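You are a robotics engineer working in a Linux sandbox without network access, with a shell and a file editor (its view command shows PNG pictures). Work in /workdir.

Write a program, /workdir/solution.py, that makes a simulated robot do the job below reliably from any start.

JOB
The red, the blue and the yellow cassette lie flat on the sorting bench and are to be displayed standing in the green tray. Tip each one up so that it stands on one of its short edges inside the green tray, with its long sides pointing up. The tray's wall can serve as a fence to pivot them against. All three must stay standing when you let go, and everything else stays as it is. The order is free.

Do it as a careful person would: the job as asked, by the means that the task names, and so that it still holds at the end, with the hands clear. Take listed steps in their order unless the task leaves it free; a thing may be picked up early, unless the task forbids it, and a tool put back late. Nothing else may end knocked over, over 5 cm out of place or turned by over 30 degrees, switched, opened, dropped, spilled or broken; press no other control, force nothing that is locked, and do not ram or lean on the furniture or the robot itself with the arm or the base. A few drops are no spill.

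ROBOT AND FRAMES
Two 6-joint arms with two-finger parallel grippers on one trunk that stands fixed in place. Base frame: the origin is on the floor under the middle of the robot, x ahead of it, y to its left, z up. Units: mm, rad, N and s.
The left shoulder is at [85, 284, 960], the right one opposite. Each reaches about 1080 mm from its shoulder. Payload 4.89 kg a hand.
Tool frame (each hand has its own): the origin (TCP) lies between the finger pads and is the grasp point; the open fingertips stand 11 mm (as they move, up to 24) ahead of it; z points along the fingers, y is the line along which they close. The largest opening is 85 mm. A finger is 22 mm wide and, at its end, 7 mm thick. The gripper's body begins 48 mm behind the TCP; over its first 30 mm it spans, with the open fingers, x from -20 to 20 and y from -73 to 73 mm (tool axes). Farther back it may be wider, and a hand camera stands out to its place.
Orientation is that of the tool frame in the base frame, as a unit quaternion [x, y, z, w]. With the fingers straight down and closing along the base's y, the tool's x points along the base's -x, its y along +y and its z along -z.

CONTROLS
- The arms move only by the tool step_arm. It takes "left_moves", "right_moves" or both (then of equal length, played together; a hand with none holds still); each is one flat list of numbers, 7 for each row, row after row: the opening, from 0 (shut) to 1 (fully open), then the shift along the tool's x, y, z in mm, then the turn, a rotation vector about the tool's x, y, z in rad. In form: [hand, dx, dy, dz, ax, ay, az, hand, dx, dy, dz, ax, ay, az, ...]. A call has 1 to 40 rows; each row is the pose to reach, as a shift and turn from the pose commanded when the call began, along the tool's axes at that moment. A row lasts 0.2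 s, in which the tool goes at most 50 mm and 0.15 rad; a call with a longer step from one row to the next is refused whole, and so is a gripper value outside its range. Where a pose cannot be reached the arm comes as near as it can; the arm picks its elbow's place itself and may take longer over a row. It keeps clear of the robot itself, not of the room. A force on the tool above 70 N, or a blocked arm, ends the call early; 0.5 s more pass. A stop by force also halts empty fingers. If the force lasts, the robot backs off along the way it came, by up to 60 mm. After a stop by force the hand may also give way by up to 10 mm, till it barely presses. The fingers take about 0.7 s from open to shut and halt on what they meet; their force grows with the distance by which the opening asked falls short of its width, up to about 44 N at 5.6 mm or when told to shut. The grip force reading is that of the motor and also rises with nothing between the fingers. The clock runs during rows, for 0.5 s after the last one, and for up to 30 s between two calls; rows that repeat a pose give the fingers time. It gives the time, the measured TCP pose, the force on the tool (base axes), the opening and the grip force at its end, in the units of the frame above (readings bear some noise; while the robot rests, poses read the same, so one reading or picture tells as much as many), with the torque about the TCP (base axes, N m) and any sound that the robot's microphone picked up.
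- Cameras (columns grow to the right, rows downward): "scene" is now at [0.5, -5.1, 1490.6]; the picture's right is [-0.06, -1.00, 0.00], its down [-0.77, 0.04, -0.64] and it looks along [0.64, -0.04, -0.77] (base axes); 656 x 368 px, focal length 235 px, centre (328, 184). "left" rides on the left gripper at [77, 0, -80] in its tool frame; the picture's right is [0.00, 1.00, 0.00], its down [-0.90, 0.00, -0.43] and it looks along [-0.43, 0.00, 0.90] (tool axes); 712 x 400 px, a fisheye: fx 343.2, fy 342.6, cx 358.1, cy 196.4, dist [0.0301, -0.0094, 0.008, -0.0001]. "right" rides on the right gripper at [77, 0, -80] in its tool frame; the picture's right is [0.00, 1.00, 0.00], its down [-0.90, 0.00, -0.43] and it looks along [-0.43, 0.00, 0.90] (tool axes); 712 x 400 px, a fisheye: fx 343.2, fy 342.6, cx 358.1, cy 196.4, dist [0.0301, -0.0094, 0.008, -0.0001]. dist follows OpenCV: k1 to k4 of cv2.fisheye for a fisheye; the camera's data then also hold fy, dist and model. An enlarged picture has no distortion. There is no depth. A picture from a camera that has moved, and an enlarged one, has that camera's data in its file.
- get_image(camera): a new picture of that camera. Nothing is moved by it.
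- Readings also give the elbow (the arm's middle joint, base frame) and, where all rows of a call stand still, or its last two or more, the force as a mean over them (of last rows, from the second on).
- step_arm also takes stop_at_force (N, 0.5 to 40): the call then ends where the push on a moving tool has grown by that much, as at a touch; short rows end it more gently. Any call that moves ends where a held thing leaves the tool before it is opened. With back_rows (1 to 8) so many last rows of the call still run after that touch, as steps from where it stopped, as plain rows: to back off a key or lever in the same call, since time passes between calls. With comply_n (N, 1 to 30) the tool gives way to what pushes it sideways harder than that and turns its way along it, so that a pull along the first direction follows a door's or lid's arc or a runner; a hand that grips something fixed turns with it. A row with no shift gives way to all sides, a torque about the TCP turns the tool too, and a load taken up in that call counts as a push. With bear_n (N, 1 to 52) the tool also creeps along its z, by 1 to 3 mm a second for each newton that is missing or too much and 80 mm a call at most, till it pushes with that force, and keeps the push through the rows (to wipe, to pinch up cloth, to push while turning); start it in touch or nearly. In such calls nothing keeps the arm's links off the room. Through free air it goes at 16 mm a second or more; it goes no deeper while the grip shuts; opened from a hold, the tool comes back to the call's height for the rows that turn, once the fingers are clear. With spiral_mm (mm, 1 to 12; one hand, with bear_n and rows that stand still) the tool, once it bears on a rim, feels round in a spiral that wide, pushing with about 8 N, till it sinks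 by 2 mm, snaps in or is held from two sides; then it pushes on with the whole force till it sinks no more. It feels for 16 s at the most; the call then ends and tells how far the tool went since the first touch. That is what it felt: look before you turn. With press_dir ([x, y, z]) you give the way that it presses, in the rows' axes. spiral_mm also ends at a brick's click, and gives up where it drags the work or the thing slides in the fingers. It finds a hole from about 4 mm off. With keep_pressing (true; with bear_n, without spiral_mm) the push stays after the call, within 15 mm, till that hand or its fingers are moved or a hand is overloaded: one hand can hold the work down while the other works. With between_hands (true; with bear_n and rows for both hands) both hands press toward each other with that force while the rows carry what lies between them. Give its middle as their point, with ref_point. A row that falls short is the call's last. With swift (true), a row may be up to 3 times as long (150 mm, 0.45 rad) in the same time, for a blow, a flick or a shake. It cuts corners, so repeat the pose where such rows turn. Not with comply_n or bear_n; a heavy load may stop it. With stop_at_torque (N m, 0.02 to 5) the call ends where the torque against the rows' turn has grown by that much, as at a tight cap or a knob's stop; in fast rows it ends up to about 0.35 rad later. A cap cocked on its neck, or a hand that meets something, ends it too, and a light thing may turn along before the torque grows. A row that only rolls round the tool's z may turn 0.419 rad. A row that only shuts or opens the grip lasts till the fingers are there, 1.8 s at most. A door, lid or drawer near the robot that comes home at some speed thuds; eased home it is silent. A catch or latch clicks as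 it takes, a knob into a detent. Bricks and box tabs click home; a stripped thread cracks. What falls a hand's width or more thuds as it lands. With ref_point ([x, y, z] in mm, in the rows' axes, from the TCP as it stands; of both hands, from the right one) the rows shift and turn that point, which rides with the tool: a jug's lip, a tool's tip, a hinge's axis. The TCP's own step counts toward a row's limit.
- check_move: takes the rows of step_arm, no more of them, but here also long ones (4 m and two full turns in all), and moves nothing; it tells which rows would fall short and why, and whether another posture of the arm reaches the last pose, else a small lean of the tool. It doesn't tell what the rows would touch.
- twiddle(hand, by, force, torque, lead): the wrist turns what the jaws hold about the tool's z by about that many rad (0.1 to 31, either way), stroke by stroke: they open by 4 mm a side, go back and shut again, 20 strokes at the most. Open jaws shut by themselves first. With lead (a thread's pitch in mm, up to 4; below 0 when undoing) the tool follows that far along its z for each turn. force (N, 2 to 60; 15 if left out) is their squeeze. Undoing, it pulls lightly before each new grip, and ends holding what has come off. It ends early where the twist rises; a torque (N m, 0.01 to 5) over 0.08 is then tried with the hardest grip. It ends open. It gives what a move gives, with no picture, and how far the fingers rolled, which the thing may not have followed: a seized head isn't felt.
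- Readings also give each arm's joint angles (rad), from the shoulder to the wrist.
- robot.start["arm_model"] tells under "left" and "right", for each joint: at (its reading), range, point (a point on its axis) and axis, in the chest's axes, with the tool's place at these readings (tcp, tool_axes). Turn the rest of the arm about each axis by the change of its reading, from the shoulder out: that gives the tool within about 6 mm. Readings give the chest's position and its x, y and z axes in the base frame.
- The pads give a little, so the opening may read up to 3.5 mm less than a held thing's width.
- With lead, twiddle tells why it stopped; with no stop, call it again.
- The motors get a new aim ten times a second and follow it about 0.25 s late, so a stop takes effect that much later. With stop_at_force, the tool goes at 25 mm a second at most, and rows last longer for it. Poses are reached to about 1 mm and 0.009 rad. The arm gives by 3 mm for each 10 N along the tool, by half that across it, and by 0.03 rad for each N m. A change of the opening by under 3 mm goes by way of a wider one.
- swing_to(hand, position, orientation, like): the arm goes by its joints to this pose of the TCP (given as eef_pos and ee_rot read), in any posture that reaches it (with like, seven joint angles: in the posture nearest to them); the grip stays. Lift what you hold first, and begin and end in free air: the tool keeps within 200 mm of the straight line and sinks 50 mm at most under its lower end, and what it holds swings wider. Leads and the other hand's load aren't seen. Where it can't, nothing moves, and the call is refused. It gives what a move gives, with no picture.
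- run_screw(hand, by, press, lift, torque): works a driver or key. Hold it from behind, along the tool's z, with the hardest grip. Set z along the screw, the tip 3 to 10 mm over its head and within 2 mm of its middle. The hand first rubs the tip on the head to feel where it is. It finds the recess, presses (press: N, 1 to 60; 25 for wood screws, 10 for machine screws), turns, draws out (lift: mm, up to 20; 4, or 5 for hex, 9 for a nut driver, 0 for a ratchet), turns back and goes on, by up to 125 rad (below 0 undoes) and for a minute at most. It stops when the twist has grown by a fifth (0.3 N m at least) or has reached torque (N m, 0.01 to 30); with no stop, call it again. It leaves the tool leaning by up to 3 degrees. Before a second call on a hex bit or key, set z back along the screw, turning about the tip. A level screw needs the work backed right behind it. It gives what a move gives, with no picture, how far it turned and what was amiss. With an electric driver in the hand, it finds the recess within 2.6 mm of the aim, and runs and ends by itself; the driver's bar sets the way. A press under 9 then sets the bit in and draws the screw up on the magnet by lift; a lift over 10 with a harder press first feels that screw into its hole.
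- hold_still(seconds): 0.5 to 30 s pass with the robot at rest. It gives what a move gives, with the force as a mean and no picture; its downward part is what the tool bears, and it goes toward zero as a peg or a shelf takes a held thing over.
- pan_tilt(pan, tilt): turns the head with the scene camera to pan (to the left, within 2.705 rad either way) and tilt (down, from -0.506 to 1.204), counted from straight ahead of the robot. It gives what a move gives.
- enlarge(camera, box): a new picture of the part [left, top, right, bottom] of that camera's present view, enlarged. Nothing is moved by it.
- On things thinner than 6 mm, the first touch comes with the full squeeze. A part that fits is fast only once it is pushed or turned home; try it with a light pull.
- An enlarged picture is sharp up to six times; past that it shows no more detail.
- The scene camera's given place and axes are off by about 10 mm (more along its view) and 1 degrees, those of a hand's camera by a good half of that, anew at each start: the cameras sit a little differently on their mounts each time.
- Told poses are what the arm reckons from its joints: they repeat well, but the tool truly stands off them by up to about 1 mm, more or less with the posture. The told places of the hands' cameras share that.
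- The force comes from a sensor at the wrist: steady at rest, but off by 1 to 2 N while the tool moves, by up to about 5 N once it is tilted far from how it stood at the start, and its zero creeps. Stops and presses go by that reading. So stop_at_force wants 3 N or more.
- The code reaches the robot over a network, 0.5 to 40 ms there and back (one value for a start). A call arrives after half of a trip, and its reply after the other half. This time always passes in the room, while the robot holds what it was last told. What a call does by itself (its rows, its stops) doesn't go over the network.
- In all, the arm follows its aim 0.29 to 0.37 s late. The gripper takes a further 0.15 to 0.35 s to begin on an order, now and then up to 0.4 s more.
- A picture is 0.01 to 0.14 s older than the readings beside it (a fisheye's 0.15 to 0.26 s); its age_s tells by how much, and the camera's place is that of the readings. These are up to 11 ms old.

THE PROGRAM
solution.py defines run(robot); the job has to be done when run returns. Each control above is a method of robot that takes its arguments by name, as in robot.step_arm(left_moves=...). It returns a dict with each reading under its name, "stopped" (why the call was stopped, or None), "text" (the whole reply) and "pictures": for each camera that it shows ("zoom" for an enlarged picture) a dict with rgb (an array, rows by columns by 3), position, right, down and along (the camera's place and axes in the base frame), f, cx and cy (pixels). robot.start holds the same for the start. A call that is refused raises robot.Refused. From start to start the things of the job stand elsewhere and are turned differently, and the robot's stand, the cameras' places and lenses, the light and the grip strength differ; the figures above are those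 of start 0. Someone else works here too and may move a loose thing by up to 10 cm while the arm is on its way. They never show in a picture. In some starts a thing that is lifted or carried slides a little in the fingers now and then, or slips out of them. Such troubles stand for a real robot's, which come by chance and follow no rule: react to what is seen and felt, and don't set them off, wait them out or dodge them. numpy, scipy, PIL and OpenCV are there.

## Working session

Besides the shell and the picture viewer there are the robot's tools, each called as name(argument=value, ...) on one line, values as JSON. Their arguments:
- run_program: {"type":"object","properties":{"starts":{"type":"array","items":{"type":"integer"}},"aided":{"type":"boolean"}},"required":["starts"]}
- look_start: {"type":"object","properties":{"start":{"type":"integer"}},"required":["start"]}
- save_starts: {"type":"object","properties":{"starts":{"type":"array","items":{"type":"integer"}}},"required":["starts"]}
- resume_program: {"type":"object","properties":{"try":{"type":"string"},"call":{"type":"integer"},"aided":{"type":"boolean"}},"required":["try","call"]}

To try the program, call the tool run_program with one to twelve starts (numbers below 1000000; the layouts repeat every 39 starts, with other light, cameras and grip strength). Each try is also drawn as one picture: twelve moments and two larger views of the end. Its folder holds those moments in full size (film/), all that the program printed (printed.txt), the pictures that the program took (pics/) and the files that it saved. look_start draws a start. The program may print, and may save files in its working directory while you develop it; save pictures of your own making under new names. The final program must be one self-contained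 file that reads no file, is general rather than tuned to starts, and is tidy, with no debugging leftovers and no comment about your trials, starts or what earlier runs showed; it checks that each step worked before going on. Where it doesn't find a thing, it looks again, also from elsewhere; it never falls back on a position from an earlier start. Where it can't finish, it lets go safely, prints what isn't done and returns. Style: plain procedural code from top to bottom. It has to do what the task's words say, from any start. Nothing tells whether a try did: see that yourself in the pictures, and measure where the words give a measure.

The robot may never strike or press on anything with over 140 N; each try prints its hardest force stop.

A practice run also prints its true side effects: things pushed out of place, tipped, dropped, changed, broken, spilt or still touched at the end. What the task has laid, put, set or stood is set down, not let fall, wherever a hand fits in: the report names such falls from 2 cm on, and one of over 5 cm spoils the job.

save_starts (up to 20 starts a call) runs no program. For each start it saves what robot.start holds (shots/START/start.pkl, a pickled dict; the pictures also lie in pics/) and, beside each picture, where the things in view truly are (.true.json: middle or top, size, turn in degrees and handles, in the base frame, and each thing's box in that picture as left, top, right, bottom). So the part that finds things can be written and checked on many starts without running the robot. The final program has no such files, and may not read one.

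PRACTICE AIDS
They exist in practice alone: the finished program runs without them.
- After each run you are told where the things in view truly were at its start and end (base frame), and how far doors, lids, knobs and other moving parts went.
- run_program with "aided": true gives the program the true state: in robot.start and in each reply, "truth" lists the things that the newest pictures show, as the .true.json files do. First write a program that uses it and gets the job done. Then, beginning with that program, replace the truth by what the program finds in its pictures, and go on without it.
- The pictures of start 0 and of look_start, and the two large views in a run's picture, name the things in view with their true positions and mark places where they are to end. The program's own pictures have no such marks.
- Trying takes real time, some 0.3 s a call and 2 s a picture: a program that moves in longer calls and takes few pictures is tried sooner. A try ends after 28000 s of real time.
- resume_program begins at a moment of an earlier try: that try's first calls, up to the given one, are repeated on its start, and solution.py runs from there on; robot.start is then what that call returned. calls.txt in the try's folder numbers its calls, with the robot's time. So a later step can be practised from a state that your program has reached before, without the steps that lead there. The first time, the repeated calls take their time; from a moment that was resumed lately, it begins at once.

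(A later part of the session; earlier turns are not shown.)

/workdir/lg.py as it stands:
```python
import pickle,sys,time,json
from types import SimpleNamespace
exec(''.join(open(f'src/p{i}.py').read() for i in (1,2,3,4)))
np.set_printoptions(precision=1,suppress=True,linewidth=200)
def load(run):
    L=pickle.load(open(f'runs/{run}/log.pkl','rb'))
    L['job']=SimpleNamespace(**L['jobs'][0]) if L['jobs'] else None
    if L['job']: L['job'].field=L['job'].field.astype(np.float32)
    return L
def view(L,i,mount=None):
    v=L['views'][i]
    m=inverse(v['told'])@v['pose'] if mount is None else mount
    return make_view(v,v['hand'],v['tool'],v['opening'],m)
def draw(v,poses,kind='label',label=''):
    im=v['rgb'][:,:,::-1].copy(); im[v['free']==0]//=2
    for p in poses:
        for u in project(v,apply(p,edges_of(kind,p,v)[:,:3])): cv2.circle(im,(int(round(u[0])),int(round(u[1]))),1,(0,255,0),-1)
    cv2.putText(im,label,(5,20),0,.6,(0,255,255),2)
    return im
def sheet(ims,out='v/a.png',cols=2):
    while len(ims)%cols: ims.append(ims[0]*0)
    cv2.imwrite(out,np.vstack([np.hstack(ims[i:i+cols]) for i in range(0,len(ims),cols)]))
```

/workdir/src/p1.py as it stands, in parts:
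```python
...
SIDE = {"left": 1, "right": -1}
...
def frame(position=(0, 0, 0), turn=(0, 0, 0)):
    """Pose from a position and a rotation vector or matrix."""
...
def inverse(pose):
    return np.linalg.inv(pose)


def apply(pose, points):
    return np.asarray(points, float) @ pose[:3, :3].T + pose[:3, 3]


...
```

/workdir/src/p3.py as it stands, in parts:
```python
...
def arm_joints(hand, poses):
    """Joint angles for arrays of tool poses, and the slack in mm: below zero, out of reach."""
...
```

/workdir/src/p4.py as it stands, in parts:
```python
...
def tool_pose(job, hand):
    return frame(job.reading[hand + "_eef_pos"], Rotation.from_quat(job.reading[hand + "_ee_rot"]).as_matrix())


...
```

run_program(starts=[1,3,4,5,6,8,20,21], aided=true)

```text
start 1: the program ran to its end; ended at 894 s after 530 calls; force stops 2, the hardest at 410 N; side effects: sell tray was pushed out of place; picture: runs/015_start1/film.png
truly, at the start (base frame, mm): cassette middle [654.0, 268.0, 806.0], turned 166.0 degrees; sell tray top [750.0, -41.0, 804.0], turned -131.0 degrees; cassette middle [786.0, -365.0, 806.0], turned 170.0 degrees; cassette middle [974.0, -11.0, 806.0], turned 15.0 degrees; tray middle [750.0, -41.0, 825.0], turned -131.0 degrees; battery middle [900.0, -390.0, 825.0], turned -33.0 degrees; battery tester contact slider middle [937.0, -275.0, 837.0], slid to 0.0 (shut 0.0, open 13.0); battery middle [900.0, -426.0, 825.0], turned -56.0 degrees; battery middle [900.0, -462.0, 825.0], turned -47.0 degrees; battery middle [940.0, -390.0, 825.0], turned -71.0 degrees; battery middle [940.0, -426.0, 825.0], turned -59.0 degrees; battery tester middle [960.0, -240.0, 825.0], turned -90.0 degrees
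truly, at the end (base frame, mm): cassette middle [884.0, -24.0, 843.0], turned -46.0 degrees; sell tray top [911.0, -109.0, 804.0], turned -136.0 degrees; cassette middle [836.0, -93.0, 810.0], turned -136.0 degrees; cassette middle [927.0, -100.0, 810.0], turned 59.0 degrees
truly, parts that move: battery tester contact slider slides from 0 (shut) to 13 (open) mm: 0 at the start, 0 to 1.5 on the way, 0 at the end; hinged disc case lid turns from 0 (shut) to 120 (open) degrees: -0 at the start, -0 to -0 on the way, -0 at the end; disc cleaner crank turns from 0 (shut) to 360 (open) degrees: 0 at the start, 0 to 0 on the way, 0 at the end; disc cleaner lid turns from 0 (shut) to 100 (open) degrees: -0 at the start, -0 to -0 on the way, -0 at the end; cassette rewinder lid turns from 0 (shut) to 100 (open) degrees: -0 at the start, -0 to -0 on the way, -0 at the end; cassette rewinder crank turns from 0 (shut) to 360 (open) degrees: 0 at the start, 0 to 0 on the way, 0 at the end; mantel clock winding key turns from 0 (shut) to 360 (open) degrees: 0 at the start, 0 to 0 on the way, 0 at the end; music box lid turns from 0 (shut) to 100 (open) degrees: -0 at the start, -0 to -0 on the way, -0 at the end
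Not done: the red cassette does not stand in the tray.
Not done: the yellow cassette does not stand in the tray.
Not done: the blue cassette does not stand in the tray.
survey3 slide-y pick-y traymoved traymoved set pick-b set STOP STOP TRAVELFAIL TRAVELFAIL TRAVELFAIL UNSEEN-b TRAVELFAIL TRAVELFAIL TRAVELFAIL TRAVELFAIL TRAVELFAIL TRAVELFAIL survey3 slide-y slide-y survey3 survey3 pick-r set survey3 survey3 survey3 UNSEEN-r slide-r survey2 slide-b slide-b slide-b slide-b

start 3: the program ran to its end; ended at 642 s after 375 calls; force stops 0; side effects: none; picture: runs/015_start3/film.png
truly, at the start (base frame, mm): cassette middle [731.0, 230.0, 806.0], turned 164.0 degrees; sell tray top [733.0, 20.0, 804.0], turned 93.0 degrees; cassette middle [841.0, -190.0, 806.0], turned 100.0 degrees; cassette middle [1086.0, -161.0, 806.0], turned -164.0 degrees; tray middle [733.0, 20.0, 825.0], turned 93.0 degrees; battery tester contact slider middle [937.0, -275.0, 837.0], slid to 0.0 (shut 0.0, open 13.0); battery middle [900.0, -390.0, 825.0], turned -33.0 degrees; battery middle [900.0, -426.0, 825.0], turned -56.0 degrees; battery tester middle [960.0, -240.0, 825.0], turned -90.0 degrees; battery middle [940.0, -390.0, 825.0], turned -71.0 degrees; battery middle [900.0, -462.0, 825.0], turned -47.0 degrees; battery middle [940.0, -426.0, 825.0], turned -59.0 degrees
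truly, at the end (base frame, mm): cassette middle [737.0, -50.0, 854.0], turned 46.0 degrees; sell tray top [733.0, 20.0, 804.0], turned 93.0 degrees; cassette middle [677.0, 53.0, 854.0], turned 4.0 degrees; cassette middle [795.0, 69.0, 854.0], turned 47.0 degrees
truly, parts that move: battery tester contact slider slides from 0 (shut) to 13 (open) mm: 0 at the start, 0 to 0 on the way, 0 at the end; hinged disc case lid turns from 0 (shut) to 120 (open) degrees: -0 at the start, -0 to -0 on the way, -0 at the end; disc cleaner crank turns from 0 (shut) to 360 (open) degrees: 0 at the start, 0 to 0 on the way, 0 at the end; disc cleaner lid turns from 0 (shut) to 100 (open) degrees: -0 at the start, -0 to -0 on the way, -0 at the end; cassette rewinder lid turns from 0 (shut) to 100 (open) degrees: -0 at the start, -0 to -0 on the way, -0 at the end; cassette rewinder crank turns from 0 (shut) to 360 (open) degrees: 0 at the start, 0 to 0 on the way, 0 at the end; mantel clock winding key turns from 0 (shut) to 360 (open) degrees: 0 at the start, 0 to 0 on the way, 0 at the end; music box lid turns from 0 (shut) to 100 (open) degrees: -0 at the start, -0 to -0 on the way, -0 at the end
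survey3 slide-y slide-y pick-y set pick-b noheld set UNSEEN-b survey3 pick-b DROP survey3 slide-b pick-b noheld set UNSEEN-b survey3 slide-b pick-r set pick-b noheld set

start 4: the program ran to its end; ended at 206 s after 118 calls; force stops 0; side effects: none; picture: runs/015_start4/film.png
truly, at the start (base frame, mm): cassette middle [757.0, 188.0, 806.0], turned -132.0 degrees; sell tray top [735.0, -28.0, 804.0], turned 9.0 degrees; cassette middle [777.0, -397.0, 806.0], turned 111.0 degrees; cassette middle [1073.0, -217.0, 806.0], turned -121.0 degrees; tray middle [735.0, -28.0, 825.0], turned 9.0 degrees
truly, at the end (base frame, mm): cassette middle [663.0, -1.0, 854.0], turned -169.0 degrees; sell tray top [735.0, -28.0, 804.0], turned 9.0 degrees; cassette middle [740.0, -63.0, 854.0], turned -88.0 degrees; cassette middle [801.0, 20.0, 854.0], turned 92.0 degrees
truly, parts that move: disc cleaner lid turns from 0 (shut) to 100 (open) degrees: -0 at the start, -0 to -0 on the way, -0 at the end; disc cleaner crank turns from 0 (shut) to 360 (open) degrees: 0 at the start, 0 to 0 on the way, 0 at the end; hinged disc case lid turns from 0 (shut) to 120 (open) degrees: -0 at the start, -0 to -0 on the way, -0 at the end; cassette rewinder lid turns from 0 (shut) to 100 (open) degrees: -0 at the start, -0 to -0 on the way, -0 at the end; cassette rewinder crank turns from 0 (shut) to 360 (open) degrees: 0 at the start, 0 to 0 on the way, 0 at the end; music box lid turns from 0 (shut) to 100 (open) degrees: -0 at the start, -0 to -0 on the way, -0 at the end; music box crank turns from 0 (shut) to 360 (open) degrees: 0 at the start, 0 to 0 on the way, 0 at the end; battery tester contact slider slides from 0 (shut) to 13 (open) mm: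 0 at the start, 0 to 0 on the way, 0 at the end
survey3 slide-y pick-y set pick-b set pick-r traymoved set

start 5: the program ran to its end; ended at 202 s after 116 calls; force stops 0; side effects: none; picture: runs/015_start5/film.png
truly, at the start (base frame, mm): cassette middle [714.0, 373.0, 806.0], turned 65.0 degrees; sell tray top [705.0, 6.0, 804.0], turned 61.0 degrees; cassette middle [728.0, -375.0, 806.0], turned -112.0 degrees; cassette middle [987.0, -35.0, 806.0], turned 176.0 degrees; tray middle [705.0, 6.0, 825.0], turned 61.0 degrees
truly, at the end (base frame, mm): cassette middle [677.0, 61.0, 854.0], turned -31.0 degrees; sell tray top [705.0, 6.0, 804.0], turned 61.0 degrees; cassette middle [684.0, -26.0, 854.0], turned 144.0 degrees; cassette middle [768.0, 10.0, 854.0], turned 144.0 degrees
truly, parts that move: disc cleaner lid turns from 0 (shut) to 100 (open) degrees: -0 at the start, -0 to -0 on the way, -0 at the end; disc cleaner crank turns from 0 (shut) to 360 (open) degrees: 0 at the start, 0 to 0 on the way, 0 at the end; hinged disc case lid turns from 0 (shut) to 120 (open) degrees: -0 at the start, -0 to -0 on the way, -0 at the end; cassette rewinder lid turns from 0 (shut) to 100 (open) degrees: -0 at the start, -0 to -0 on the way, -0 at the end; cassette rewinder crank turns from 0 (shut) to 360 (open) degrees: 0 at the start, 0 to 0 on the way, 0 at the end; mantel clock winding key turns from 0 (shut) to 360 (open) degrees: 0 at the start, 0 to 0 on the way, 0 at the end; music box lid turns from 0 (shut) to 100 (open) degrees: -0 at the start, -0 to -0 on the way, -0 at the end; music box crank turns from 0 (shut) to 360 (open) degrees: 0 at the start, 0 to 0 on the way, 0 at the end
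survey3 slide-y pick-y set pick-b set pick-r set

start 6: the program ran to its end; ended at 862 s after 543 calls; force stops 0; side effects: none; picture: runs/015_start6/film.png
truly, at the start (base frame, mm): cassette middle [724.0, 457.0, 806.0], turned -152.0 degrees; sell tray top [694.0, -38.0, 804.0], turned 2.0 degrees; cassette middle [749.0, -438.0, 806.0], turned 3.0 degrees; cassette middle [994.0, -39.0, 806.0], turned 84.0 degrees; hinged disc case lid middle [934.0, 380.0, 809.0], turned to -0.0 degrees (shut 0.0, open 120.0); hinged disc case middle [935.0, 380.0, 804.0], turned -90.0 degrees; disc cleaner crank middle [1003.0, 490.0, 855.0], turned to 0.0 degrees (shut 0.0, open 360.0); cassette rewinder lid middle [977.0, 120.0, 879.0], turned to -0.0 degrees (shut 0.0, open 100.0); tray middle [694.0, -38.0, 825.0], turned 2.0 degrees; disc cleaner lid middle [979.0, 600.0, 866.0], turned to -0.0 degrees (shut 0.0, open 100.0); cassette rewinder middle [980.0, 120.0, 837.0], turned -90.0 degrees; disc cleaner middle [992.0, 600.0, 830.0], turned -90.0 degrees
truly, at the end (base frame, mm): cassette middle [689.0, -73.0, 854.0], turned -178.0 degrees; sell tray top [694.0, -38.0, 804.0], turned 2.0 degrees; cassette middle [762.0, -301.0, 850.0], turned 160.0 degrees; cassette middle [744.0, 0.0, 854.0], turned -4.0 degrees
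truly, parts that move: hinged disc case lid turns from 0 (shut) to 120 (open) degrees: -0 at the start, -0 to -0 on the way, -0 at the end; disc cleaner crank turns from 0 (shut) to 360 (open) degrees: 0 at the start, 0 to 0 on the way, 0 at the end; cassette rewinder lid turns from 0 (shut) to 100 (open) degrees: -0 at the start, -0 to -0 on the way, -0 at the end; disc cleaner lid turns from 0 (shut) to 100 (open) degrees: -0 at the start, -0 to -0 on the way, -0 at the end; cassette rewinder crank turns from 0 (shut) to 360 (open) degrees: 0 at the start, 0 to 0 on the way, 0 at the end; mantel clock winding key turns from 0 (shut) to 360 (open) degrees: 0 at the start, 0 to 0 on the way, 0 at the end; music box lid turns from 0 (shut) to 100 (open) degrees: -0 at the start, -0 to -0 on the way, -0 at the end; music box crank turns from 0 (shut) to 360 (open) degrees: 0 at the start, 0 to 0 on the way, 0 at the end
Not done: the blue cassette does not stand in the tray.
survey3 slide-y pick-y set pick-b DROP survey3 UNSEEN-b NOPICK-b survey2 survey2 survey2 survey3 UNSEEN-b NOPICK-b survey3 UNSEEN-b NOPICK-b survey2 pick-r set

start 8: the program ran to its end; ended at 182 s after 109 calls; force stops 0; side effects: none; picture: runs/015_start8/film.png
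truly, at the start (base frame, mm): cassette middle [735.0, 254.0, 806.0], turned -91.0 degrees; sell tray top [681.0, 51.0, 804.0], turned -94.0 degrees; cassette middle [815.0, -282.0, 806.0], turned -12.0 degrees; cassette middle [1072.0, -113.0, 806.0], turned -154.0 degrees; tray middle [681.0, 51.0, 825.0], turned -94.0 degrees; battery middle [900.0, -390.0, 825.0], turned -33.0 degrees; battery tester contact slider middle [937.0, -275.0, 837.0], slid to 0.0 (shut 0.0, open 13.0); battery middle [900.0, -426.0, 825.0], turned -56.0 degrees; battery middle [900.0, -462.0, 825.0], turned -47.0 degrees; battery middle [940.0, -390.0, 825.0], turned -71.0 degrees; battery middle [940.0, -426.0, 825.0], turned -59.0 degrees; battery tester middle [960.0, -240.0, 825.0], turned -90.0 degrees
truly, at the end (base frame, mm): cassette middle [629.0, 91.0, 854.0], turned -170.0 degrees; sell tray top [681.0, 51.0, 804.0], turned -94.0 degrees; cassette middle [676.0, 16.0, 854.0], turned -21.0 degrees; cassette middle [753.0, 81.0, 854.0], turned 159.0 degrees
truly, parts that move: battery tester contact slider slides from 0 (shut) to 13 (open) mm: 0 at the start, 0 to 0 on the way, 0 at the end; hinged disc case lid turns from 0 (shut) to 120 (open) degrees: -0 at the start, -0 to -0 on the way, -0 at the end; disc cleaner crank turns from 0 (shut) to 360 (open) degrees: 0 at the start, 0 to 0 on the way, 0 at the end; disc cleaner lid turns from 0 (shut) to 100 (open) degrees: -0 at the start, -0 to -0 on the way, -0 at the end; cassette rewinder lid turns from 0 (shut) to 100 (open) degrees: -0 at the start, -0 to -0 on the way, -0 at the end; cassette rewinder crank turns from 0 (shut) to 360 (open) degrees: 0 at the start, 0 to 0 on the way, 0 at the end; mantel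 clock winding key turns from 0 (shut) to 360 (open) degrees: 0 at the start, 0 to 0 on the way, 0 at the end; music box lid turns from 0 (shut) to 100 (open) degrees: -0 at the start, -0 to -0 on the way, -0 at the end
survey3 pick-y set pick-b set pick-r set

start 20: the program ran to its end; ended at 226 s after 127 calls; force stops 0; side effects: none; picture: runs/015_start20/film.png
truly, at the start (base frame, mm): cassette middle [683.0, 364.0, 806.0], turned -140.0 degrees; sell tray top [767.0, -34.0, 804.0], turned 85.0 degrees; cassette middle [697.0, -260.0, 806.0], turned -179.0 degrees; cassette middle [1097.0, -201.0, 806.0], turned -75.0 degrees; tray middle [767.0, -34.0, 825.0], turned 85.0 degrees; battery tester contact slider middle [937.0, -325.0, 837.0], slid to 0.0 (shut 0.0, open 13.0); battery middle [900.0, -440.0, 825.0], turned -33.0 degrees; battery middle [900.0, -476.0, 825.0], turned -56.0 degrees; battery middle [900.0, -512.0, 825.0], turned -47.0 degrees; battery middle [940.0, -440.0, 825.0], turned -71.0 degrees
truly, at the end (base frame, mm): cassette middle [715.0, 6.0, 854.0], turned -10.0 degrees; sell tray top [767.0, -34.0, 804.0], turned 85.0 degrees; cassette middle [763.0, -70.0, 854.0], turned -84.0 degrees; cassette middle [822.0, -3.0, 854.0], turned -84.0 degrees
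truly, parts that move: battery tester contact slider slides from 0 (shut) to 13 (open) mm: 0 at the start, 0 to 0 on the way, 0 at the end; disc cleaner lid turns from 0 (shut) to 100 (open) degrees: -0 at the start, -0 to -0 on the way, -0 at the end; disc cleaner crank turns from 0 (shut) to 360 (open) degrees: 0 at the start, 0 to 0 on the way, 0 at the end; hinged disc case lid turns from 0 (shut) to 120 (open) degrees: -0 at the start, -0 to -0 on the way, -0 at the end; cassette rewinder lid turns from 0 (shut) to 100 (open) degrees: -0 at the start, -0 to -0 on the way, -0 at the end; cassette rewinder crank turns from 0 (shut) to 360 (open) degrees: 0 at the start, 0 to 0 on the way, 0 at the end; mantel clock winding key turns from 0 (shut) to 360 (open) degrees: 0 at the start, 0 to 0 on the way, 0 at the end; music box lid turns from 0 (shut) to 100 (open) degrees: -0 at the start, -0 to -0 on the way, -0 at the end
survey3 slide-y slide-y pick-y set pick-b set pick-r set

start 21: the program ran to its end; ended at 235 s after 128 calls; force stops 0; side effects: none; picture: runs/015_start21/film.png
truly, at the start (base frame, mm): cassette middle [934.0, 289.0, 806.0], turned 111.0 degrees; sell tray top [715.0, 204.0, 804.0], turned -82.0 degrees; cassette middle [561.0, -21.0, 806.0], turned 9.0 degrees; cassette middle [877.0, -163.0, 806.0], turned -148.0 degrees; battery middle [573.0, -205.0, 825.0], turned -78.0 degrees; battery middle [547.0, -231.0, 825.0], turned -101.0 degrees; battery middle [601.0, -233.0, 825.0], turned -116.0 degrees; battery middle [522.0, -256.0, 825.0], turned -92.0 degrees; battery middle [576.0, -259.0, 825.0], turned -104.0 degrees; battery tester contact slider middle [680.0, -150.0, 837.0], slid to 0.0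 (shut 0.0, open 13.0); battery middle [550.0, -284.0, 825.0], turned -68.0 degrees; tray middle [715.0, 204.0, 825.0], turned -82.0 degrees; battery tester middle [721.0, -141.0, 825.0], turned -135.0 degrees; sponge middle [502.0, -346.0, 816.0]; candlestick middle [679.0, -382.0, 877.0], turned -135.0 degrees; china owl middle [792.0, -311.0, 854.0], turned -135.0 degrees
truly, at the end (base frame, mm): cassette middle [765.0, 247.0, 854.0], turned 35.0 degrees; sell tray top [715.0, 204.0, 804.0], turned -82.0 degrees; cassette middle [661.0, 216.0, 854.0], turned 98.0 degrees; cassette middle [720.0, 168.0, 854.0], turned -145.0 degrees; sponge middle [502.0, -346.0, 816.0]; candlestick middle [679.0, -382.0, 877.0], turned -135.0 degrees; battery middle [550.0, -284.0, 825.0], turned -68.0 degrees; battery middle [522.0, -256.0, 825.0], turned -92.0 degrees; book middle [795.0, -510.0, 866.0], turned -42.0 degrees; battery middle [576.0, -259.0, 825.0], turned -104.0 degrees; book middle [790.0, -513.0, 842.0], turned -47.0 degrees; battery middle [547.0, -231.0, 825.0], turned -101.0 degrees; battery middle [601.0, -233.0, 825.0], turned -116.0 degrees; book middle [796.0, -511.0, 815.0], turned -45.0 degrees; battery middle [573.0, -205.0, 825.0], turned -78.0 degrees
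truly, parts that move: battery tester contact slider slides from 0 (shut) to 13 (open) mm: 0 at the start, 0 to 0 on the way, 0 at the end; cassette rewinder lid turns from 0 (shut) to 100 (open) degrees: -0 at the start, -0 to -0 on the way, -0 at the end; cassette rewinder crank turns from 0 (shut) to 360 (open) degrees: 0 at the start, 0 to 0 on the way, 0 at the end; mantel clock winding key turns from 0 (shut) to 360 (open) degrees: 0 at the start, 0 to 0 on the way, 0 at the end; music box crank turns from 0 (shut) to 360 (open) degrees: 0 at the start, 0 to 0 on the way, 0 at the end; music box lid turns from 0 (shut) to 100 (open) degrees: -0 at the start, -0 to -0 on the way, -0 at the end; mantel clock second hand turns from 0 (shut) to 360 (open) degrees: 0 at the start, 0 to 0 on the way, 0 at the end; hinged disc case lid turns from 0 (shut) to 120 (open) degrees: -0 at the start, -0 to -0 on the way, -0 at the end
survey3 pick-r set NOPICK-y slide-y pick-y set pick-b set
```

```bash
cd /workdir; head -48 runs/015_start1/log.txt | cut -c1-300
```

```text
[0] survey from view 0
[55] survey {'yellow': '<974.3,-12.0,806.0 yaw15 xz0.0 zz1.00>', 'red': '<653.7,268.8,806.0 yaw166 xz0.0 zz1.00>', 'blue': '<785.9,-365.2,806.0 yaw171 xz0.0 zz1.00>'} <749.8,-41.8,825.0 yaw49 xz0.0 zz1.00> [array([-7.5, -2.4, -0.5]), array([ 4.9, -2.9, -1.8])]
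[55] plan_grasp  yellow -> (left,<951.6,-18.1,822.4 yaw15 xz30.0 zz-0.87>,2.0)
[55] plan_slide  yellow -> (right,70,arr(9, 4, 4),<1024.3,-87.0,806.0 yaw-15 xz0.0 zz1.00>)
[57] look #26 right <969.1,-24.0,900.1 yaw65 xz35.1 zz-0.82> 70.6 [('c', [654.0, 268.0, 806.0], 166.0, 0), ('c', [786.0, -365.0, 806.0], 170.0, 0), ('c', [974.0, -11.0, 806.0], 15.0, 0), ('t', [750.0, -41.0, 825.0], -131.0, 0)]
[57] find_near   yellow -> None
[59] look #27 right <929.3,-185.1,962.1 yaw75 xz51.6 zz-0.62> 70.6 [('c', [654.0, 268.0, 806.0], 166.0, 0), ('c', [786.0, -365.0, 806.0], 170.0, 0), ('c', [974.0, -11.0, 806.0], 15.0, 0), ('t', [750.0, -41.0, 825.0], -131.0, 0)]
[59] find_near   yellow -> <973.7,-10.9,805.5 yaw15 xz0.5 zz1.00>
[59] sight  yellow -> True
[60] approach  right yellow <974.1,-12.4,831.7 yaw65 xz35.0 zz-0.82> -> <973.5,-11.2,831.7 yaw65 xz35.0 zz-0.82>
[62]   stop t=93.3 stopped in row 11 (right hand): the force on the tool changed by as much as was asked; the commanded pose now lies on the row's line, as far along as the tool got [973.6, -11.6, 830.0] [-0.5, -0.8, 0.8] 70.6
[66] look #28 right <1012.0,-95.0,896.1 yaw35 xz35.0 zz-0.82> 70.6 [('c', [654.0, 268.0, 806.0], 166.0, 0), ('c', [786.0, -365.0, 806.0], 170.0, 0), ('c', [1024.0, -87.0, 806.0], -15.0, 0), ('t', [750.0, -41.0, 825.0], -131.0, 0)]
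[66] find_near   yellow -> <1024.7,-86.4,806.3 yaw-15 xz-0.4 zz1.00>
[66] sight  yellow -> True
[66] slide  yellow right 70 arr(9, 4, 4) <1024.3,-87.0,806.0 yaw-15 xz0.0 zz1.00> -> None
[66] plan_grasp  yellow -> (right,<1002.0,-80.5,822.4 yaw-15 xz30.0 zz-0.87>,15.9)
[69] look #29 right <989.7,-77.2,888.8 yaw-15 xz30.2 zz-0.86> 85.0 [('c', [654.0, 268.0, 806.0], 166.0, 0), ('c', [786.0, -365.0, 806.0], 170.0, 0), ('c', [1024.0, -87.0, 806.0], -15.0, 0), ('t', [750.0, -41.0, 825.0], -131.0, 0)]
[69] find_near   yellow -> <1025.4,-86.7,805.1 yaw-14 xz-1.5 zz1.00>
[69] sight  yellow -> True
[69] approach  right yellow <1002.0,-80.5,822.4 yaw-15 xz30.0 zz-0.87> -> <1002.7,-80.9,822.4 yaw-14 xz30.0 zz-0.87>
[73] pick  yellow right <1002.0,-80.5,822.4 yaw-15 xz30.0 zz-0.87> -> <12.7,0.0,26.0 yaw0 xz29.7 zz-0.87>
[73]    carry room 14.7 cost 13.9 0/2 0/24 15/24 15/49 15/49 30/49 30/74 45/74 60/49 75/74 90/74 90/74 90/49 90/49 90/24 90/49 90/49 90/74 90/74 90/74 90/74
[76] look #30 right <797.9,-51.7,947.8 yaw-176 xz-60.7 zz-0.49> 64.0 [('c', [654.0, 268.0, 806.0], 166.0, 0), ('c', [786.0, -365.0, 806.0], 170.0, 0), ('c', [816.0, -49.0, 926.0], 12.0, 93), ('t', [750.0, -41.0, 825.0], -131.0, 0)]
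[76] held_pose   yellow <12.7,0.0,26.0 yaw0 xz29.7 zz-0.87> -> <12.2,-0.0,28.6 yaw0 xz33.1 zz-0.84>
[76] tray_moved   -> True
[76]    carry room 24.9 cost 0.7 94/75 94/74 90/49 90/24 90/49 90/74
[78] look #31 right <750.5,-4.3,949.2 yaw141 xz-56.7 zz-0.55> 64.0 [('c', [654.0, 268.0, 806.0], 166.0, 0), ('c', [786.0, -365.0, 806.0], 170.0, 0), ('c', [763.0, -15.0, 926.0], 131.0, 89), ('t', [750.0, -41.0, 825.0], -131.0, 0)]
[78] held_pose   yellow <12.2,-0.0,28.6 yaw0 xz33.1 zz-0.84> -> <12.0,0.0,27.9 yaw0 xz33.7 zz-0.83>
[78] tray_moved   -> True
[78]    carry room 31.6 cost 0.3 90/75 90/74 90/74 90/74
[80] look #32 right <812.8,-43.3,949.7 yaw139 xz-56.3 zz-0.55> 64.0 [('c', [654.0, 268.0, 806.0], 166.0, 0), ('c', [786.0, -365.0, 806.0], 170.0, 0), ('c', [825.0, -54.0, 926.0], 131.0, 88), ('t', [750.0, -41.0, 825.0], -131.0, 0)]
[80] held_pose   yellow <12.0,0.0,27.9 yaw0 xz33.7 zz-0.83> -> <12.2,0.0,28.1 yaw0 xz32.6 zz-0.84>
[80] tray_moved   -> False
[80] bring  yellow right <12.7,0.0,26.0 yaw0 xz29.7 zz-0.87> -> (<825.2,-53.8,854.0 yaw133 xz-90.0 zz0.00>,<12.2,0.0,28.1 yaw0 xz32.6 zz-0.84>)
[82]   stop t=140.9 stopped in row 12 (right hand): the force on the tool changed by as much as was asked; the commanded pose now lies on the row's line, as far along as the tool got [812.0, -42.3, 877.3] [-2.1, 0.5, 2.0] 64.0
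[83] look #33 right <812.0,-42.3,877.3 yaw139 xz-57.2 zz-0.54> 64.0 [('c', [654.0, 268.0, 806.0], 166.0, 0), ('c', [786.0, -365.0, 806.0], 170.0, 0), ('c', [825.0, -53.0, 854.0], 130.0, 89), ('t', [750.0, -41.0, 825.0], -131.0, 0)]
[83] held_pose   yellow <12.2,0.0,28.1 yaw0 xz32.6 zz-0.84> -> <12.5,0.0,28.3 yaw0 xz33.3 zz-0.84>
[83] set_down  yellow right <12.2,0.0,28.1 yaw0 xz32.6 zz-0.84> <825.2,-53.8,854.0 yaw133 xz-90.0 zz0.00> -> None
[86] look #34 right <796.3,-28.7,935.1 yaw139 xz-57.2 zz-0.54> 85.0 [('c', [654.0, 268.0, 806.0], 166.0, 0), ('c', [786.0, -365.0, 806.0], 170.0, 0), ('c', [824.0, -53.0, 854.0], -44.0, 90), ('t', [750.0, -41.0, 825.0], -131.0, 0)]
[86] find_near   yellow -> <824.4,-53.2,851.7 yaw-47 xz-89.5 zz-0.01>
[86] sight  yellow -> True
[86] plan_grasp  blue -> (right,<807.3,-368.8,822.3 yaw171 xz25.0 zz-0.91>,21.4)
[88] look #35 right <818.1,-370.7,890.3 yaw171 xz25.0 zz-0.91> 85.0 [('c', [654.0, 268.0, 806.0], 166.0, 0), ('c', [786.0, -365.0, 806.0], 170.0, 0), ('c', [824.0, -53.0, 854.0], -44.0, 90), ('t', [750.0, -41.0, 825.0], -131.0, 0)]
[88] find_near   blue -> <786.1,-366.1,806.3 yaw170 xz-0.2 zz1.00>
[88] sight  blue -> True
[88] approach  right blue <807.3,-368.8,822.3 yaw171 xz25.0 zz-0.91> -> <807.4,-369.8,822.3 yaw170 xz25.0 zz-0.91>
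[92] pick  blue right <807.3,-368.8,822.3 yaw171 xz25.0 zz-0.91> -> <12.3,-0.0,23.5 yaw0 xz25.0 zz-0.91>
[92]    carry room 23.0 cost 2.5 0/2 15/2 30/2 45/2 60/2 75/2 90/24 90/24 90/49 90/74 90/74 90/74 90/74 90/74 90/74
```

View /workdir/runs/015_start1/film.png

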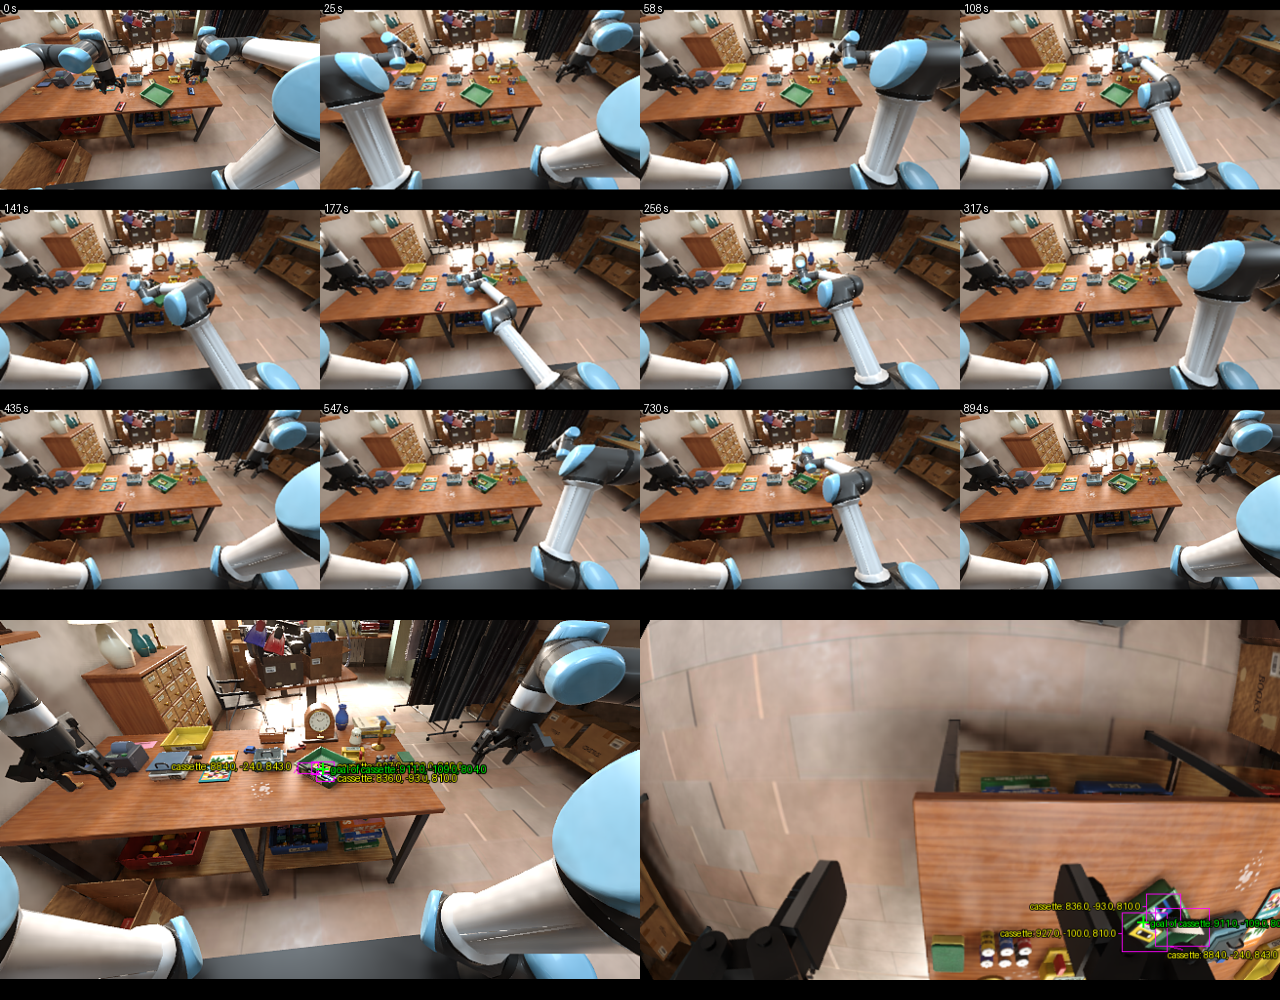

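```bash
cd /workdir; sed -n 49,72p runs/015_start1/log.txt | cut -c1-420; sed -n 92,106p runs/015_start1/calls.txt | cut -c1-200; ls runs/015_start1/film
```

```text
[94] look #36 right <703.3,-104.4,946.2 yaw139 xz-64.8 zz-0.43> 64.0 [('c', [654.0, 268.0, 806.0], 166.0, 0), ('c', [716.0, -115.0, 926.0], 74.0, 90), ('c', [824.0, -53.0, 854.0], -44.0, 90), ('t', [750.0, -41.0, 825.0], -131.0, 0)]
[94] held_pose   blue <12.3,-0.0,23.5 yaw0 xz25.0 zz-0.91> -> <13.6,0.0,24.6 yaw0 xz25.6 zz-0.90>
[94] tray_moved   -> False
[94]    carry room 29.3 cost 0.3 90/75 90/74 90/74
[96] look #37 right <703.5,-104.8,946.2 yaw139 xz-64.7 zz-0.43> 64.0 [('c', [654.0, 268.0, 806.0], 166.0, 0), ('c', [716.0, -115.0, 926.0], 73.0, 90), ('c', [824.0, -53.0, 854.0], -44.0, 90), ('t', [750.0, -41.0, 825.0], -131.0, 0)]
[96] held_pose   blue <13.6,0.0,24.6 yaw0 xz25.6 zz-0.90> -> <13.6,0.0,24.7 yaw0 xz25.9 zz-0.90>
[96] tray_moved   -> False
[96]    carry room 29.2 cost 0.3 91/75 91/74 90/74
[98] look #38 right <703.4,-104.8,946.1 yaw139 xz-64.7 zz-0.43> 64.0 [('c', [654.0, 268.0, 806.0], 166.0, 0), ('c', [716.0, -115.0, 926.0], 74.0, 90), ('c', [824.0, -53.0, 854.0], -44.0, 90), ('t', [750.0, -41.0, 825.0], -131.0, 0)]
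[98] held_pose   blue <13.6,0.0,24.7 yaw0 xz25.9 zz-0.90> -> <13.4,0.0,24.8 yaw0 xz25.8 zz-0.90>
[98] tray_moved   -> False
[98]    carry room 29.2 cost 0.3 91/75 91/74 90/74
[100] look #39 right <703.4,-104.8,946.1 yaw139 xz-64.7 zz-0.43> 64.0 [('c', [654.0, 268.0, 806.0], 166.0, 0), ('c', [716.0, -115.0, 926.0], 74.0, 90), ('c', [824.0, -53.0, 854.0], -44.0, 90), ('t', [750.0, -41.0, 825.0], -131.0, 0)]
[100] held_pose   blue <13.4,0.0,24.8 yaw0 xz25.8 zz-0.90> -> <13.4,0.0,24.7 yaw0 xz25.4 zz-0.90>
[100] tray_moved   -> False
[100] bring  blue right <12.3,-0.0,23.5 yaw0 xz25.0 zz-0.91> -> (<710.0,-49.3,854.0 yaw133 xz-90.0 zz0.00>,<13.4,0.0,24.7 yaw0 xz25.4 zz-0.90>)
[103] look #40 right <703.4,-103.6,944.9 yaw139 xz-64.7 zz-0.43> 64.0 [('c', [654.0, 268.0, 806.0], 166.0, 0), ('c', [716.0, -114.0, 925.0], 74.0, 90), ('c', [824.0, -53.0, 854.0], -44.0, 90), ('t', [750.0, -41.0, 825.0], -131.0, 0)]
[103] held_pose   blue <13.4,0.0,24.7 yaw0 xz25.4 zz-0.90> -> <13.1,0.0,24.8 yaw0 xz25.6 zz-0.90>
[103] set_down  blue right <13.4,0.0,24.7 yaw0 xz25.4 zz-0.90> <710.0,-49.3,854.0 yaw133 xz-90.0 zz0.00> -> None
[104]   stop t=173.2 stopped in row 1 (right hand): the force on the tool passed its limit at 410 N (the readings are from after the stop); the commanded pose is now the measured one [846.8, -116.1, 880.6] [51.9, 164.8, -9.3] 85.4
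[105]   stop t=173.8 stopped in row 1 (right hand): the force on the tool passed its limit at 316 N (the readings are from after the stop); the commanded pose is now the measured one [891.0, -176.2, 882.1] [211.0, -45.3, -29.6] 75.7
[106] look #41 right <891.0,-176.2,882.1 yaw45 xz-69.9 zz-0.13> 75.7 [('c', [654.0, 268.0, 806.0], 166.0, 0), ('c', [789.0, -98.0, 810.0], -163.0, 0), ('c', [928.0, -121.0, 839.0], 133.0, 38), ('t', [827.0, -116.0, 825.0], -137.0, 0)]
[106] find_near   blue -> None
[106]    tight path -45.7 <644.3,9.9,1111.3 yaw120 xz-34.4 zz-0.83> top 1111.0
92 158.8 s step_arm
93 164.0 s step_arm
94 164.1 s get_image
95 165.2 s step_arm
96 165.3 s get_image
97 166.4 s step_arm
98 166.5 s get_image
99 167.7 s step_arm
100 167.7 s get_image
101 168.7 s step_arm
102 170.0 s step_arm
103 170.1 s get_image
104 173.2 s step_arm
105 173.8 s step_arm
106 173.8 s get_image
00_0s.png
01_25s.png
02_58s.png
03_108s.png
04_141s.png
05_177s.png
06_256s.png
07_317s.png
08_435s.png
09_547s.png
10_730s.png
11_894s.png
```

```bash
cd /workdir; cat > t16.py <<'E'
from lg import *
np.set_printoptions(precision=2,suppress=True)
L=load('015_start1'); job=L['job']
for i in (30,31,32,33,34,36,40):
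    v=L['views'][i]; print(i,v['hand'],v['tool'][:3,3],*arm_joints(v['hand'],v['tool']))
held=inverse(L['views'][36]['tool'])
E
python3 t16.py; grep -n "check_move" -r *.py | head -5; sed -n 1,30p kin.py | head -50
```

```text
30 right [797.9 -51.7 947.8] [0.38 0.78 1.6  3.42 1.84 0.16] 91.43452102852483
31 right [750.5  -4.3 949.2] [0.62 0.85 1.25 2.47 2.51 1.11] 24.021158322596968
32 right [812.8 -43.3 949.7] [0.53 0.91 1.13 2.49 2.48 1.03] 26.93937406652647
33 right [812.  -42.3 877.3] [0.54 1.02 1.15 2.61 2.5  1.02] 25.429379603162914
34 right [796.3 -28.7 935.1] [0.56 0.92 1.15 2.5  2.51 1.06] 24.352489239082242
36 right [ 703.3 -104.4  946.2] [0.56 0.74 1.62 2.92 2.62 0.95] 13.47272135390103
40 right [ 703.4 -103.6  944.9] [0.56 0.74 1.61 2.91 2.62 0.96] 13.341853208706445
import numpy as np
from scipy.spatial.transform import Rotation
UP=np.array([0,0,1.0])
SIDE={'left':1,'right':-1}
def rot(axis,a):
    return Rotation.from_rotvec(np.asarray(axis,float)*a).as_matrix()
def fk(hand,q):
    s=SIDE[hand]; h=-s*q[0]
    f=np.array([np.cos(h),np.sin(h),0]); n=np.cross(UP,f)
    b=np.array([60,s*420,960.])
    d=lambda a: f*np.sin(a)+UP*np.cos(a)
    el=b+425*d(q[1]); w1=el+392*d(q[1]+q[2])
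    e=d(q[1]+q[2]-q[3]+np.pi/2)
    w2=w1-s*134*n; w3=w2+100*e
    dn=np.cross(n,e)
    z=dn*np.sin(q[4])-s*n*np.cos(q[4])
    x0=-e; y0=np.cross(z,x0)
    a=-s*q[5]
    x=x0*np.cos(a)+y0*np.sin(a)
    return w3+242*z,np.column_stack([x,np.cross(z,x),z]),[b,el,w1,w2,w3]
def ik(hand,p,R):
    s=SIDE[hand]; z=R[:,2]
    w=p-242*z-np.array([60,s*420,960.])
    r=np.hypot(w[0],w[1])
    if r<140: return None
    h=np.arctan2(w[1],w[0])+s*np.arcsin(134/r)
    f=np.array([np.cos(h),np.sin(h),0]); n=np.cross(UP,f)
    e=np.cross(z,n); k=np.linalg.norm(e); e/=k
    v=w-100*e; u,t=v@f,v[2]
    c=(u*u+t*t-425**2-392**2)/(2*425*392)
```

```bash
cd /workdir; python3 - <<'E'
import pickle,glob
s=pickle.load(open(sorted(glob.glob('shots/*/start.pkl'))[0],'rb'))
m=s['arm_model']['right']
print(m if not isinstance(m,dict) else {k:(v if k!='joints' else [(j['at'],j['range']) for j in v]) for k,v in m.items()})
E
cat > x4.py <<'E'

def run(robot):
    np.set_printoptions(precision=2,suppress=True,linewidth=200)
    job = SimpleNamespace(robot=robot, reading=robot.start, opening=dict.fromkeys(SIDE, 0), mount=dict.fromkeys(SIDE, frame()))
    hand='right'
    print(robot.start['text'][:400])
    print(robot.start['right_joint angles'], tool_pose(job,hand)[:3,3])
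    r=robot.check_move(right_moves=[0,0,0,0,0,0,0])
    print({k:v for k,v in r.items() if k!='pictures'})
    T=tool_pose(job,hand)
    rows=[]
    for k in range(1,4):
        rows+=[0,*apply(inverse(T),T[:3,3]+(0,15*k,0)),0,0,0]
    r=robot.check_move(right_moves=[float(x) for x in rows])
    print({k:v for k,v in r.items() if k!='pictures'})
E
cat src/p1.py src/p2.py src/p3.py src/p4.py x4.py > solution.py
```

```text
{'at': [0.09058, 0.10105, 0.0, 1.68738, 1.78896, 1.56992, 0.09093], 'range': [[-2.96706, 2.96706], [-1.65806, 1.95477], [0.0, 0.0], [0.03491, 2.86234], [-1.15192, 4.76475], [-2.96706, 2.96706], [-3.05433, 3.05433]], 'point': [[60.0, -420.0, 0.0], [47.5, -282.6, 0.0], [47.5, -282.6, 0.0], [102.1, -409.2, 422.8], [483.3, -374.6, 338.2], [471.8, -248.1, 338.2], [571.4, -238.9, 238.2]], 'axis': [[0.0, 0.0, 1.0], [-0.0904, 0.9959, 0.0], [0.0, 0.0, 0.0], [-0.0904, 0.9959, 0.0], [0.0904, -0.9959, 0.0], [-0.9959, -0.0904, -0.0005], [0.0004, 0.0009, -1.0]], 'slides': [False, False, False, False, False, False, False], 'tcp': [571.5, -238.8, 96.2], 'tool_axes': [[-1.0, 0.0003, -0.0004], [0.0003, 1.0, 0.0009], [0.0004, 0.0009, -1.0]]}
```

resume_program(try="015_start1", call=93, aided=true)

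```text
start 1: the program ran to its end; ended at 164 s after 2 calls; force stops 0; side effects: tape is still touched; picture: runs/016_start1/film.png
truly, at the start (base frame, mm): cassette middle [654.0, 268.0, 806.0], turned 166.0 degrees; sell tray top [750.0, -41.0, 804.0], turned -131.0 degrees; cassette middle [786.0, -365.0, 806.0], turned 170.0 degrees; cassette middle [974.0, -11.0, 806.0], turned 15.0 degrees; tray middle [750.0, -41.0, 825.0], turned -131.0 degrees; battery middle [900.0, -390.0, 825.0], turned -33.0 degrees; battery tester contact slider middle [937.0, -275.0, 837.0], slid to 0.0 (shut 0.0, open 13.0); battery middle [900.0, -426.0, 825.0], turned -56.0 degrees; battery middle [900.0, -462.0, 825.0], turned -47.0 degrees; battery middle [940.0, -390.0, 825.0], turned -71.0 degrees; battery middle [940.0, -426.0, 825.0], turned -59.0 degrees; battery tester middle [960.0, -240.0, 825.0], turned -90.0 degrees
truly, at the end (base frame, mm): cassette middle [654.0, 268.0, 806.0], turned 166.0 degrees; sell tray top [750.0, -41.0, 804.0], turned -131.0 degrees; cassette middle [716.0, -115.0, 926.0], turned 74.0 degrees; cassette middle [824.0, -53.0, 854.0], turned -44.0 degrees; tray middle [750.0, -41.0, 825.0], turned -131.0 degrees; battery tester contact slider middle [937.0, -275.0, 837.0], slid to 0.0 (shut 0.0, open 13.0); battery tester middle [960.0, -240.0, 825.0], turned -90.0 degrees; cassette rewinder crank middle [1003.0, 65.0, 862.0], turned to 0.0 degrees (shut 0.0, open 360.0); battery middle [900.0, -390.0, 825.0], turned -33.0 degrees; battery middle [940.0, -390.0, 825.0], turned -71.0 degrees; cassette rewinder lid middle [977.0, 170.0, 879.0], turned to -0.0 degrees (shut 0.0, open 100.0); battery middle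 [900.0, -426.0, 825.0], turned -56.0 degrees; cassette rewinder middle [980.0, 170.0, 837.0], turned -90.0 degrees; battery middle [940.0, -426.0, 825.0], turned -59.0 degrees; battery middle [900.0, -462.0, 825.0], turned -47.0 degrees; battery middle [940.0, -462.0, 825.0], turned -23.0 degrees
truly, parts that move: battery tester contact slider slides from 0 (shut) to 13 (open) mm: 0 at the start, 0 to 0 on the way, 0 at the end; hinged disc case lid turns from 0 (shut) to 120 (open) degrees: -0 at the start, -0 to -0 on the way, -0 at the end; disc cleaner crank turns from 0 (shut) to 360 (open) degrees: 0 at the start, 0 to 0 on the way, 0 at the end; disc cleaner lid turns from 0 (shut) to 100 (open) degrees: -0 at the start, -0 to -0 on the way, -0 at the end; cassette rewinder lid turns from 0 (shut) to 100 (open) degrees: -0 at the start, -0 to -0 on the way, -0 at the end; cassette rewinder crank turns from 0 (shut) to 360 (open) degrees: 0 at the start, 0 to 0 on the way, 0 at the end; mantel clock winding key turns from 0 (shut) to 360 (open) degrees: 0 at the start, 0 to 0 on the way, 0 at the end; music box lid turns from 0 (shut) to 100 (open) degrees: -0 at the start, -0 to -0 on the way, -0 at the end
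; it does with the tool turned by [0.07, 0.192, -0.175] rad about the base axes)", 'truth': [{'name': 'cassette', 'centre': [654.0, 268.0, 806.0], 'size': [100.0, 64.0, 12.0], 'yaw': 166.0, 'tilt': 0, 'foot_top_z': [800.0, 812.0]}, {'name': 'sell tray', 'top': [750.0, -41.0, 804.0], 'size': [212.0, 192.0], 'yaw': -131.0}, {'name': 'cassette', 'centre': [716.0, -115.0, 926.0], 'size': [100.0, 64.0, 12.0], 'yaw': 74.0, 'tilt': 90, 'foot_top_z': [876.0, 976.0]}, {'name': 'cassette', 'centre': [824.0, -53.0, 854.0], 'size': [100.0, 64.0, 12.0], 'yaw': -44.0, 'tilt': 90, 'foot_top_z': [804.0, 904.0]}, {'name': 'tray', 'centre': [750.0, -41.0, 825.0], 'size': [220.0, 200.0, 50.0], 'yaw': -131.0, 'tilt': 0, 'foot_top_z': [800.0, 850.0]}, {'name': 'battery tester contact slider', 'centre': [937.0, -275.0, 837.0], 'handles': [[937.0, -275.0, 848.0]], 'moves': 'slides', 'axis': [0.0, 1.0, 0.0], 'now': 0.0, 'shut_open': [0.0, 13.0]}, {'name': 'battery tester', 'centre': [960.0, -240.0, 825.0], 'size': [120.0, 90.0, 50.0], 'yaw': -90.0, 'tilt': 0, 'foot_top_z': [800.0, 850.0]}, {'name': 'cassette rewinder crank', 'centre': [1003.0, 65.0, 862.0], 'handles': [[1015.0, 52.0, 862.0]], 'moves': 'turns', 'axis': [0.0, 1.0, 0.0], 'pivot': [980.0, 95.0, 862.0], 'now': 0.0, 'shut_open': [0.0, 360.0]}, {'name': 'battery', 'centre': [900.0, -390.0, 825.0], 'size': [26.0, 26.0, 50.0], 'yaw': -33.0, 'tilt': 0, 'foot_top_z': [800.0, 850.0]}, {'name': 'battery', 'centre': [940.0, -390.0, 825.0], 'size': [26.0, 26.0, 50.0], 'yaw': -71.0, 'tilt': 0, 'foot_top_z': [800.0, 850.0]}, {'name': 'cassette rewinder lid', 'centre': [977.0, 170.0, 879.0], 'handles': [[948.0, 170.0, 904.0]], 'moves': 'turns', 'axis': [0.0, 1.0, 0.0], 'pivot': [1024.0, 170.0, 877.0], 'now': -0.0, 'shut_open': [0.0, 100.0]}, {'name':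 'battery', 'centre': [900.0, -426.0, 825.0], 'size': [26.0, 26.0, 50.0], 'yaw': -56.0, 'tilt': 0, 'foot_top_z': [800.0, 850.0]}, {'name': 'cassette rewinder', 'centre': [980.0, 170.0, 837.0], 'size': [150.0, 120.0, 75.0], 'yaw': -90.0, 'tilt': 0, 'foot_top_z': [800.0, 875.0]}, {'name': 'battery', 'centre': [940.0, -426.0, 825.0], 'size': [26.0, 26.0, 50.0], 'yaw': -59.0, 'tilt': 0, 'foot_top_z': [800.0, 850.0]}, {'name': 'battery', 'centre': [900.0, -462.0, 825.0], 'size': [26.0, 26.0, 50.0], 'yaw': -47.0, 'tilt': 0, 'foot_top_z': [800.0, 850.0]}, {'name': 'battery', 'centre': [940.0, -462.0, 825.0], 'size': [26.0, 26.0, 50.0], 'yaw': -23.0, 'tilt': 0, 'foot_top_z': [800.0, 850.0]}]}
```

```bash
cd /workdir; cut -c1-900 runs/016_start1/printed.txt | sed "s/'truth'.*//"
```

```text
time: 164.0
left_eef_pos: [480.1, 519.7, 1130.3]
left_ee_rot: [0.001, 1.0, -0.002, 0.0]
left_contact_force: [-0.1, -0.2, 0.5]
left_torque: [0.03, -0.03, 0.02]
left_opening: 85.0
left_gripper_force: 0.1
left_joint angles: [-0.55, -0.192, 0.0, 1.775, 1.581, 1.569, -0.552]
left_elbow: [-6.1, 372.0, 1376.9]
right_eef_pos: [703.3, -104.3, 946.2]
right_ee_rot: [0.296, 0.791, -0.185, 0.503]
right_contact
[0.562, 0.74, 0.0, 1.616, 2.915, 2.618, 0.953] [ 703.3 -104.3  946.2]
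{'stopped': None, 'text': 'every row is in reach', 'every row is in reach': '', 
{'stopped': None, 'text': "right hand would fall short: row 1, 2, 3 (row 1: the arm would meet the robot's body; short by 15.0 mm and 0.0 rad; no clear posture reaches the last pose from here; it does with the tool turned by [0.07, 0.192, -0.175] rad about the base axes)", 'right hand would fall short': "row 1, 2, 3 (row 1: the arm would meet the robot's body; short by 15.0 mm and 0.0 rad; no clear posture reaches the last pose from here; it does with the tool turned by [0.07, 0.192, -0.175] rad about the base axes)", 
```

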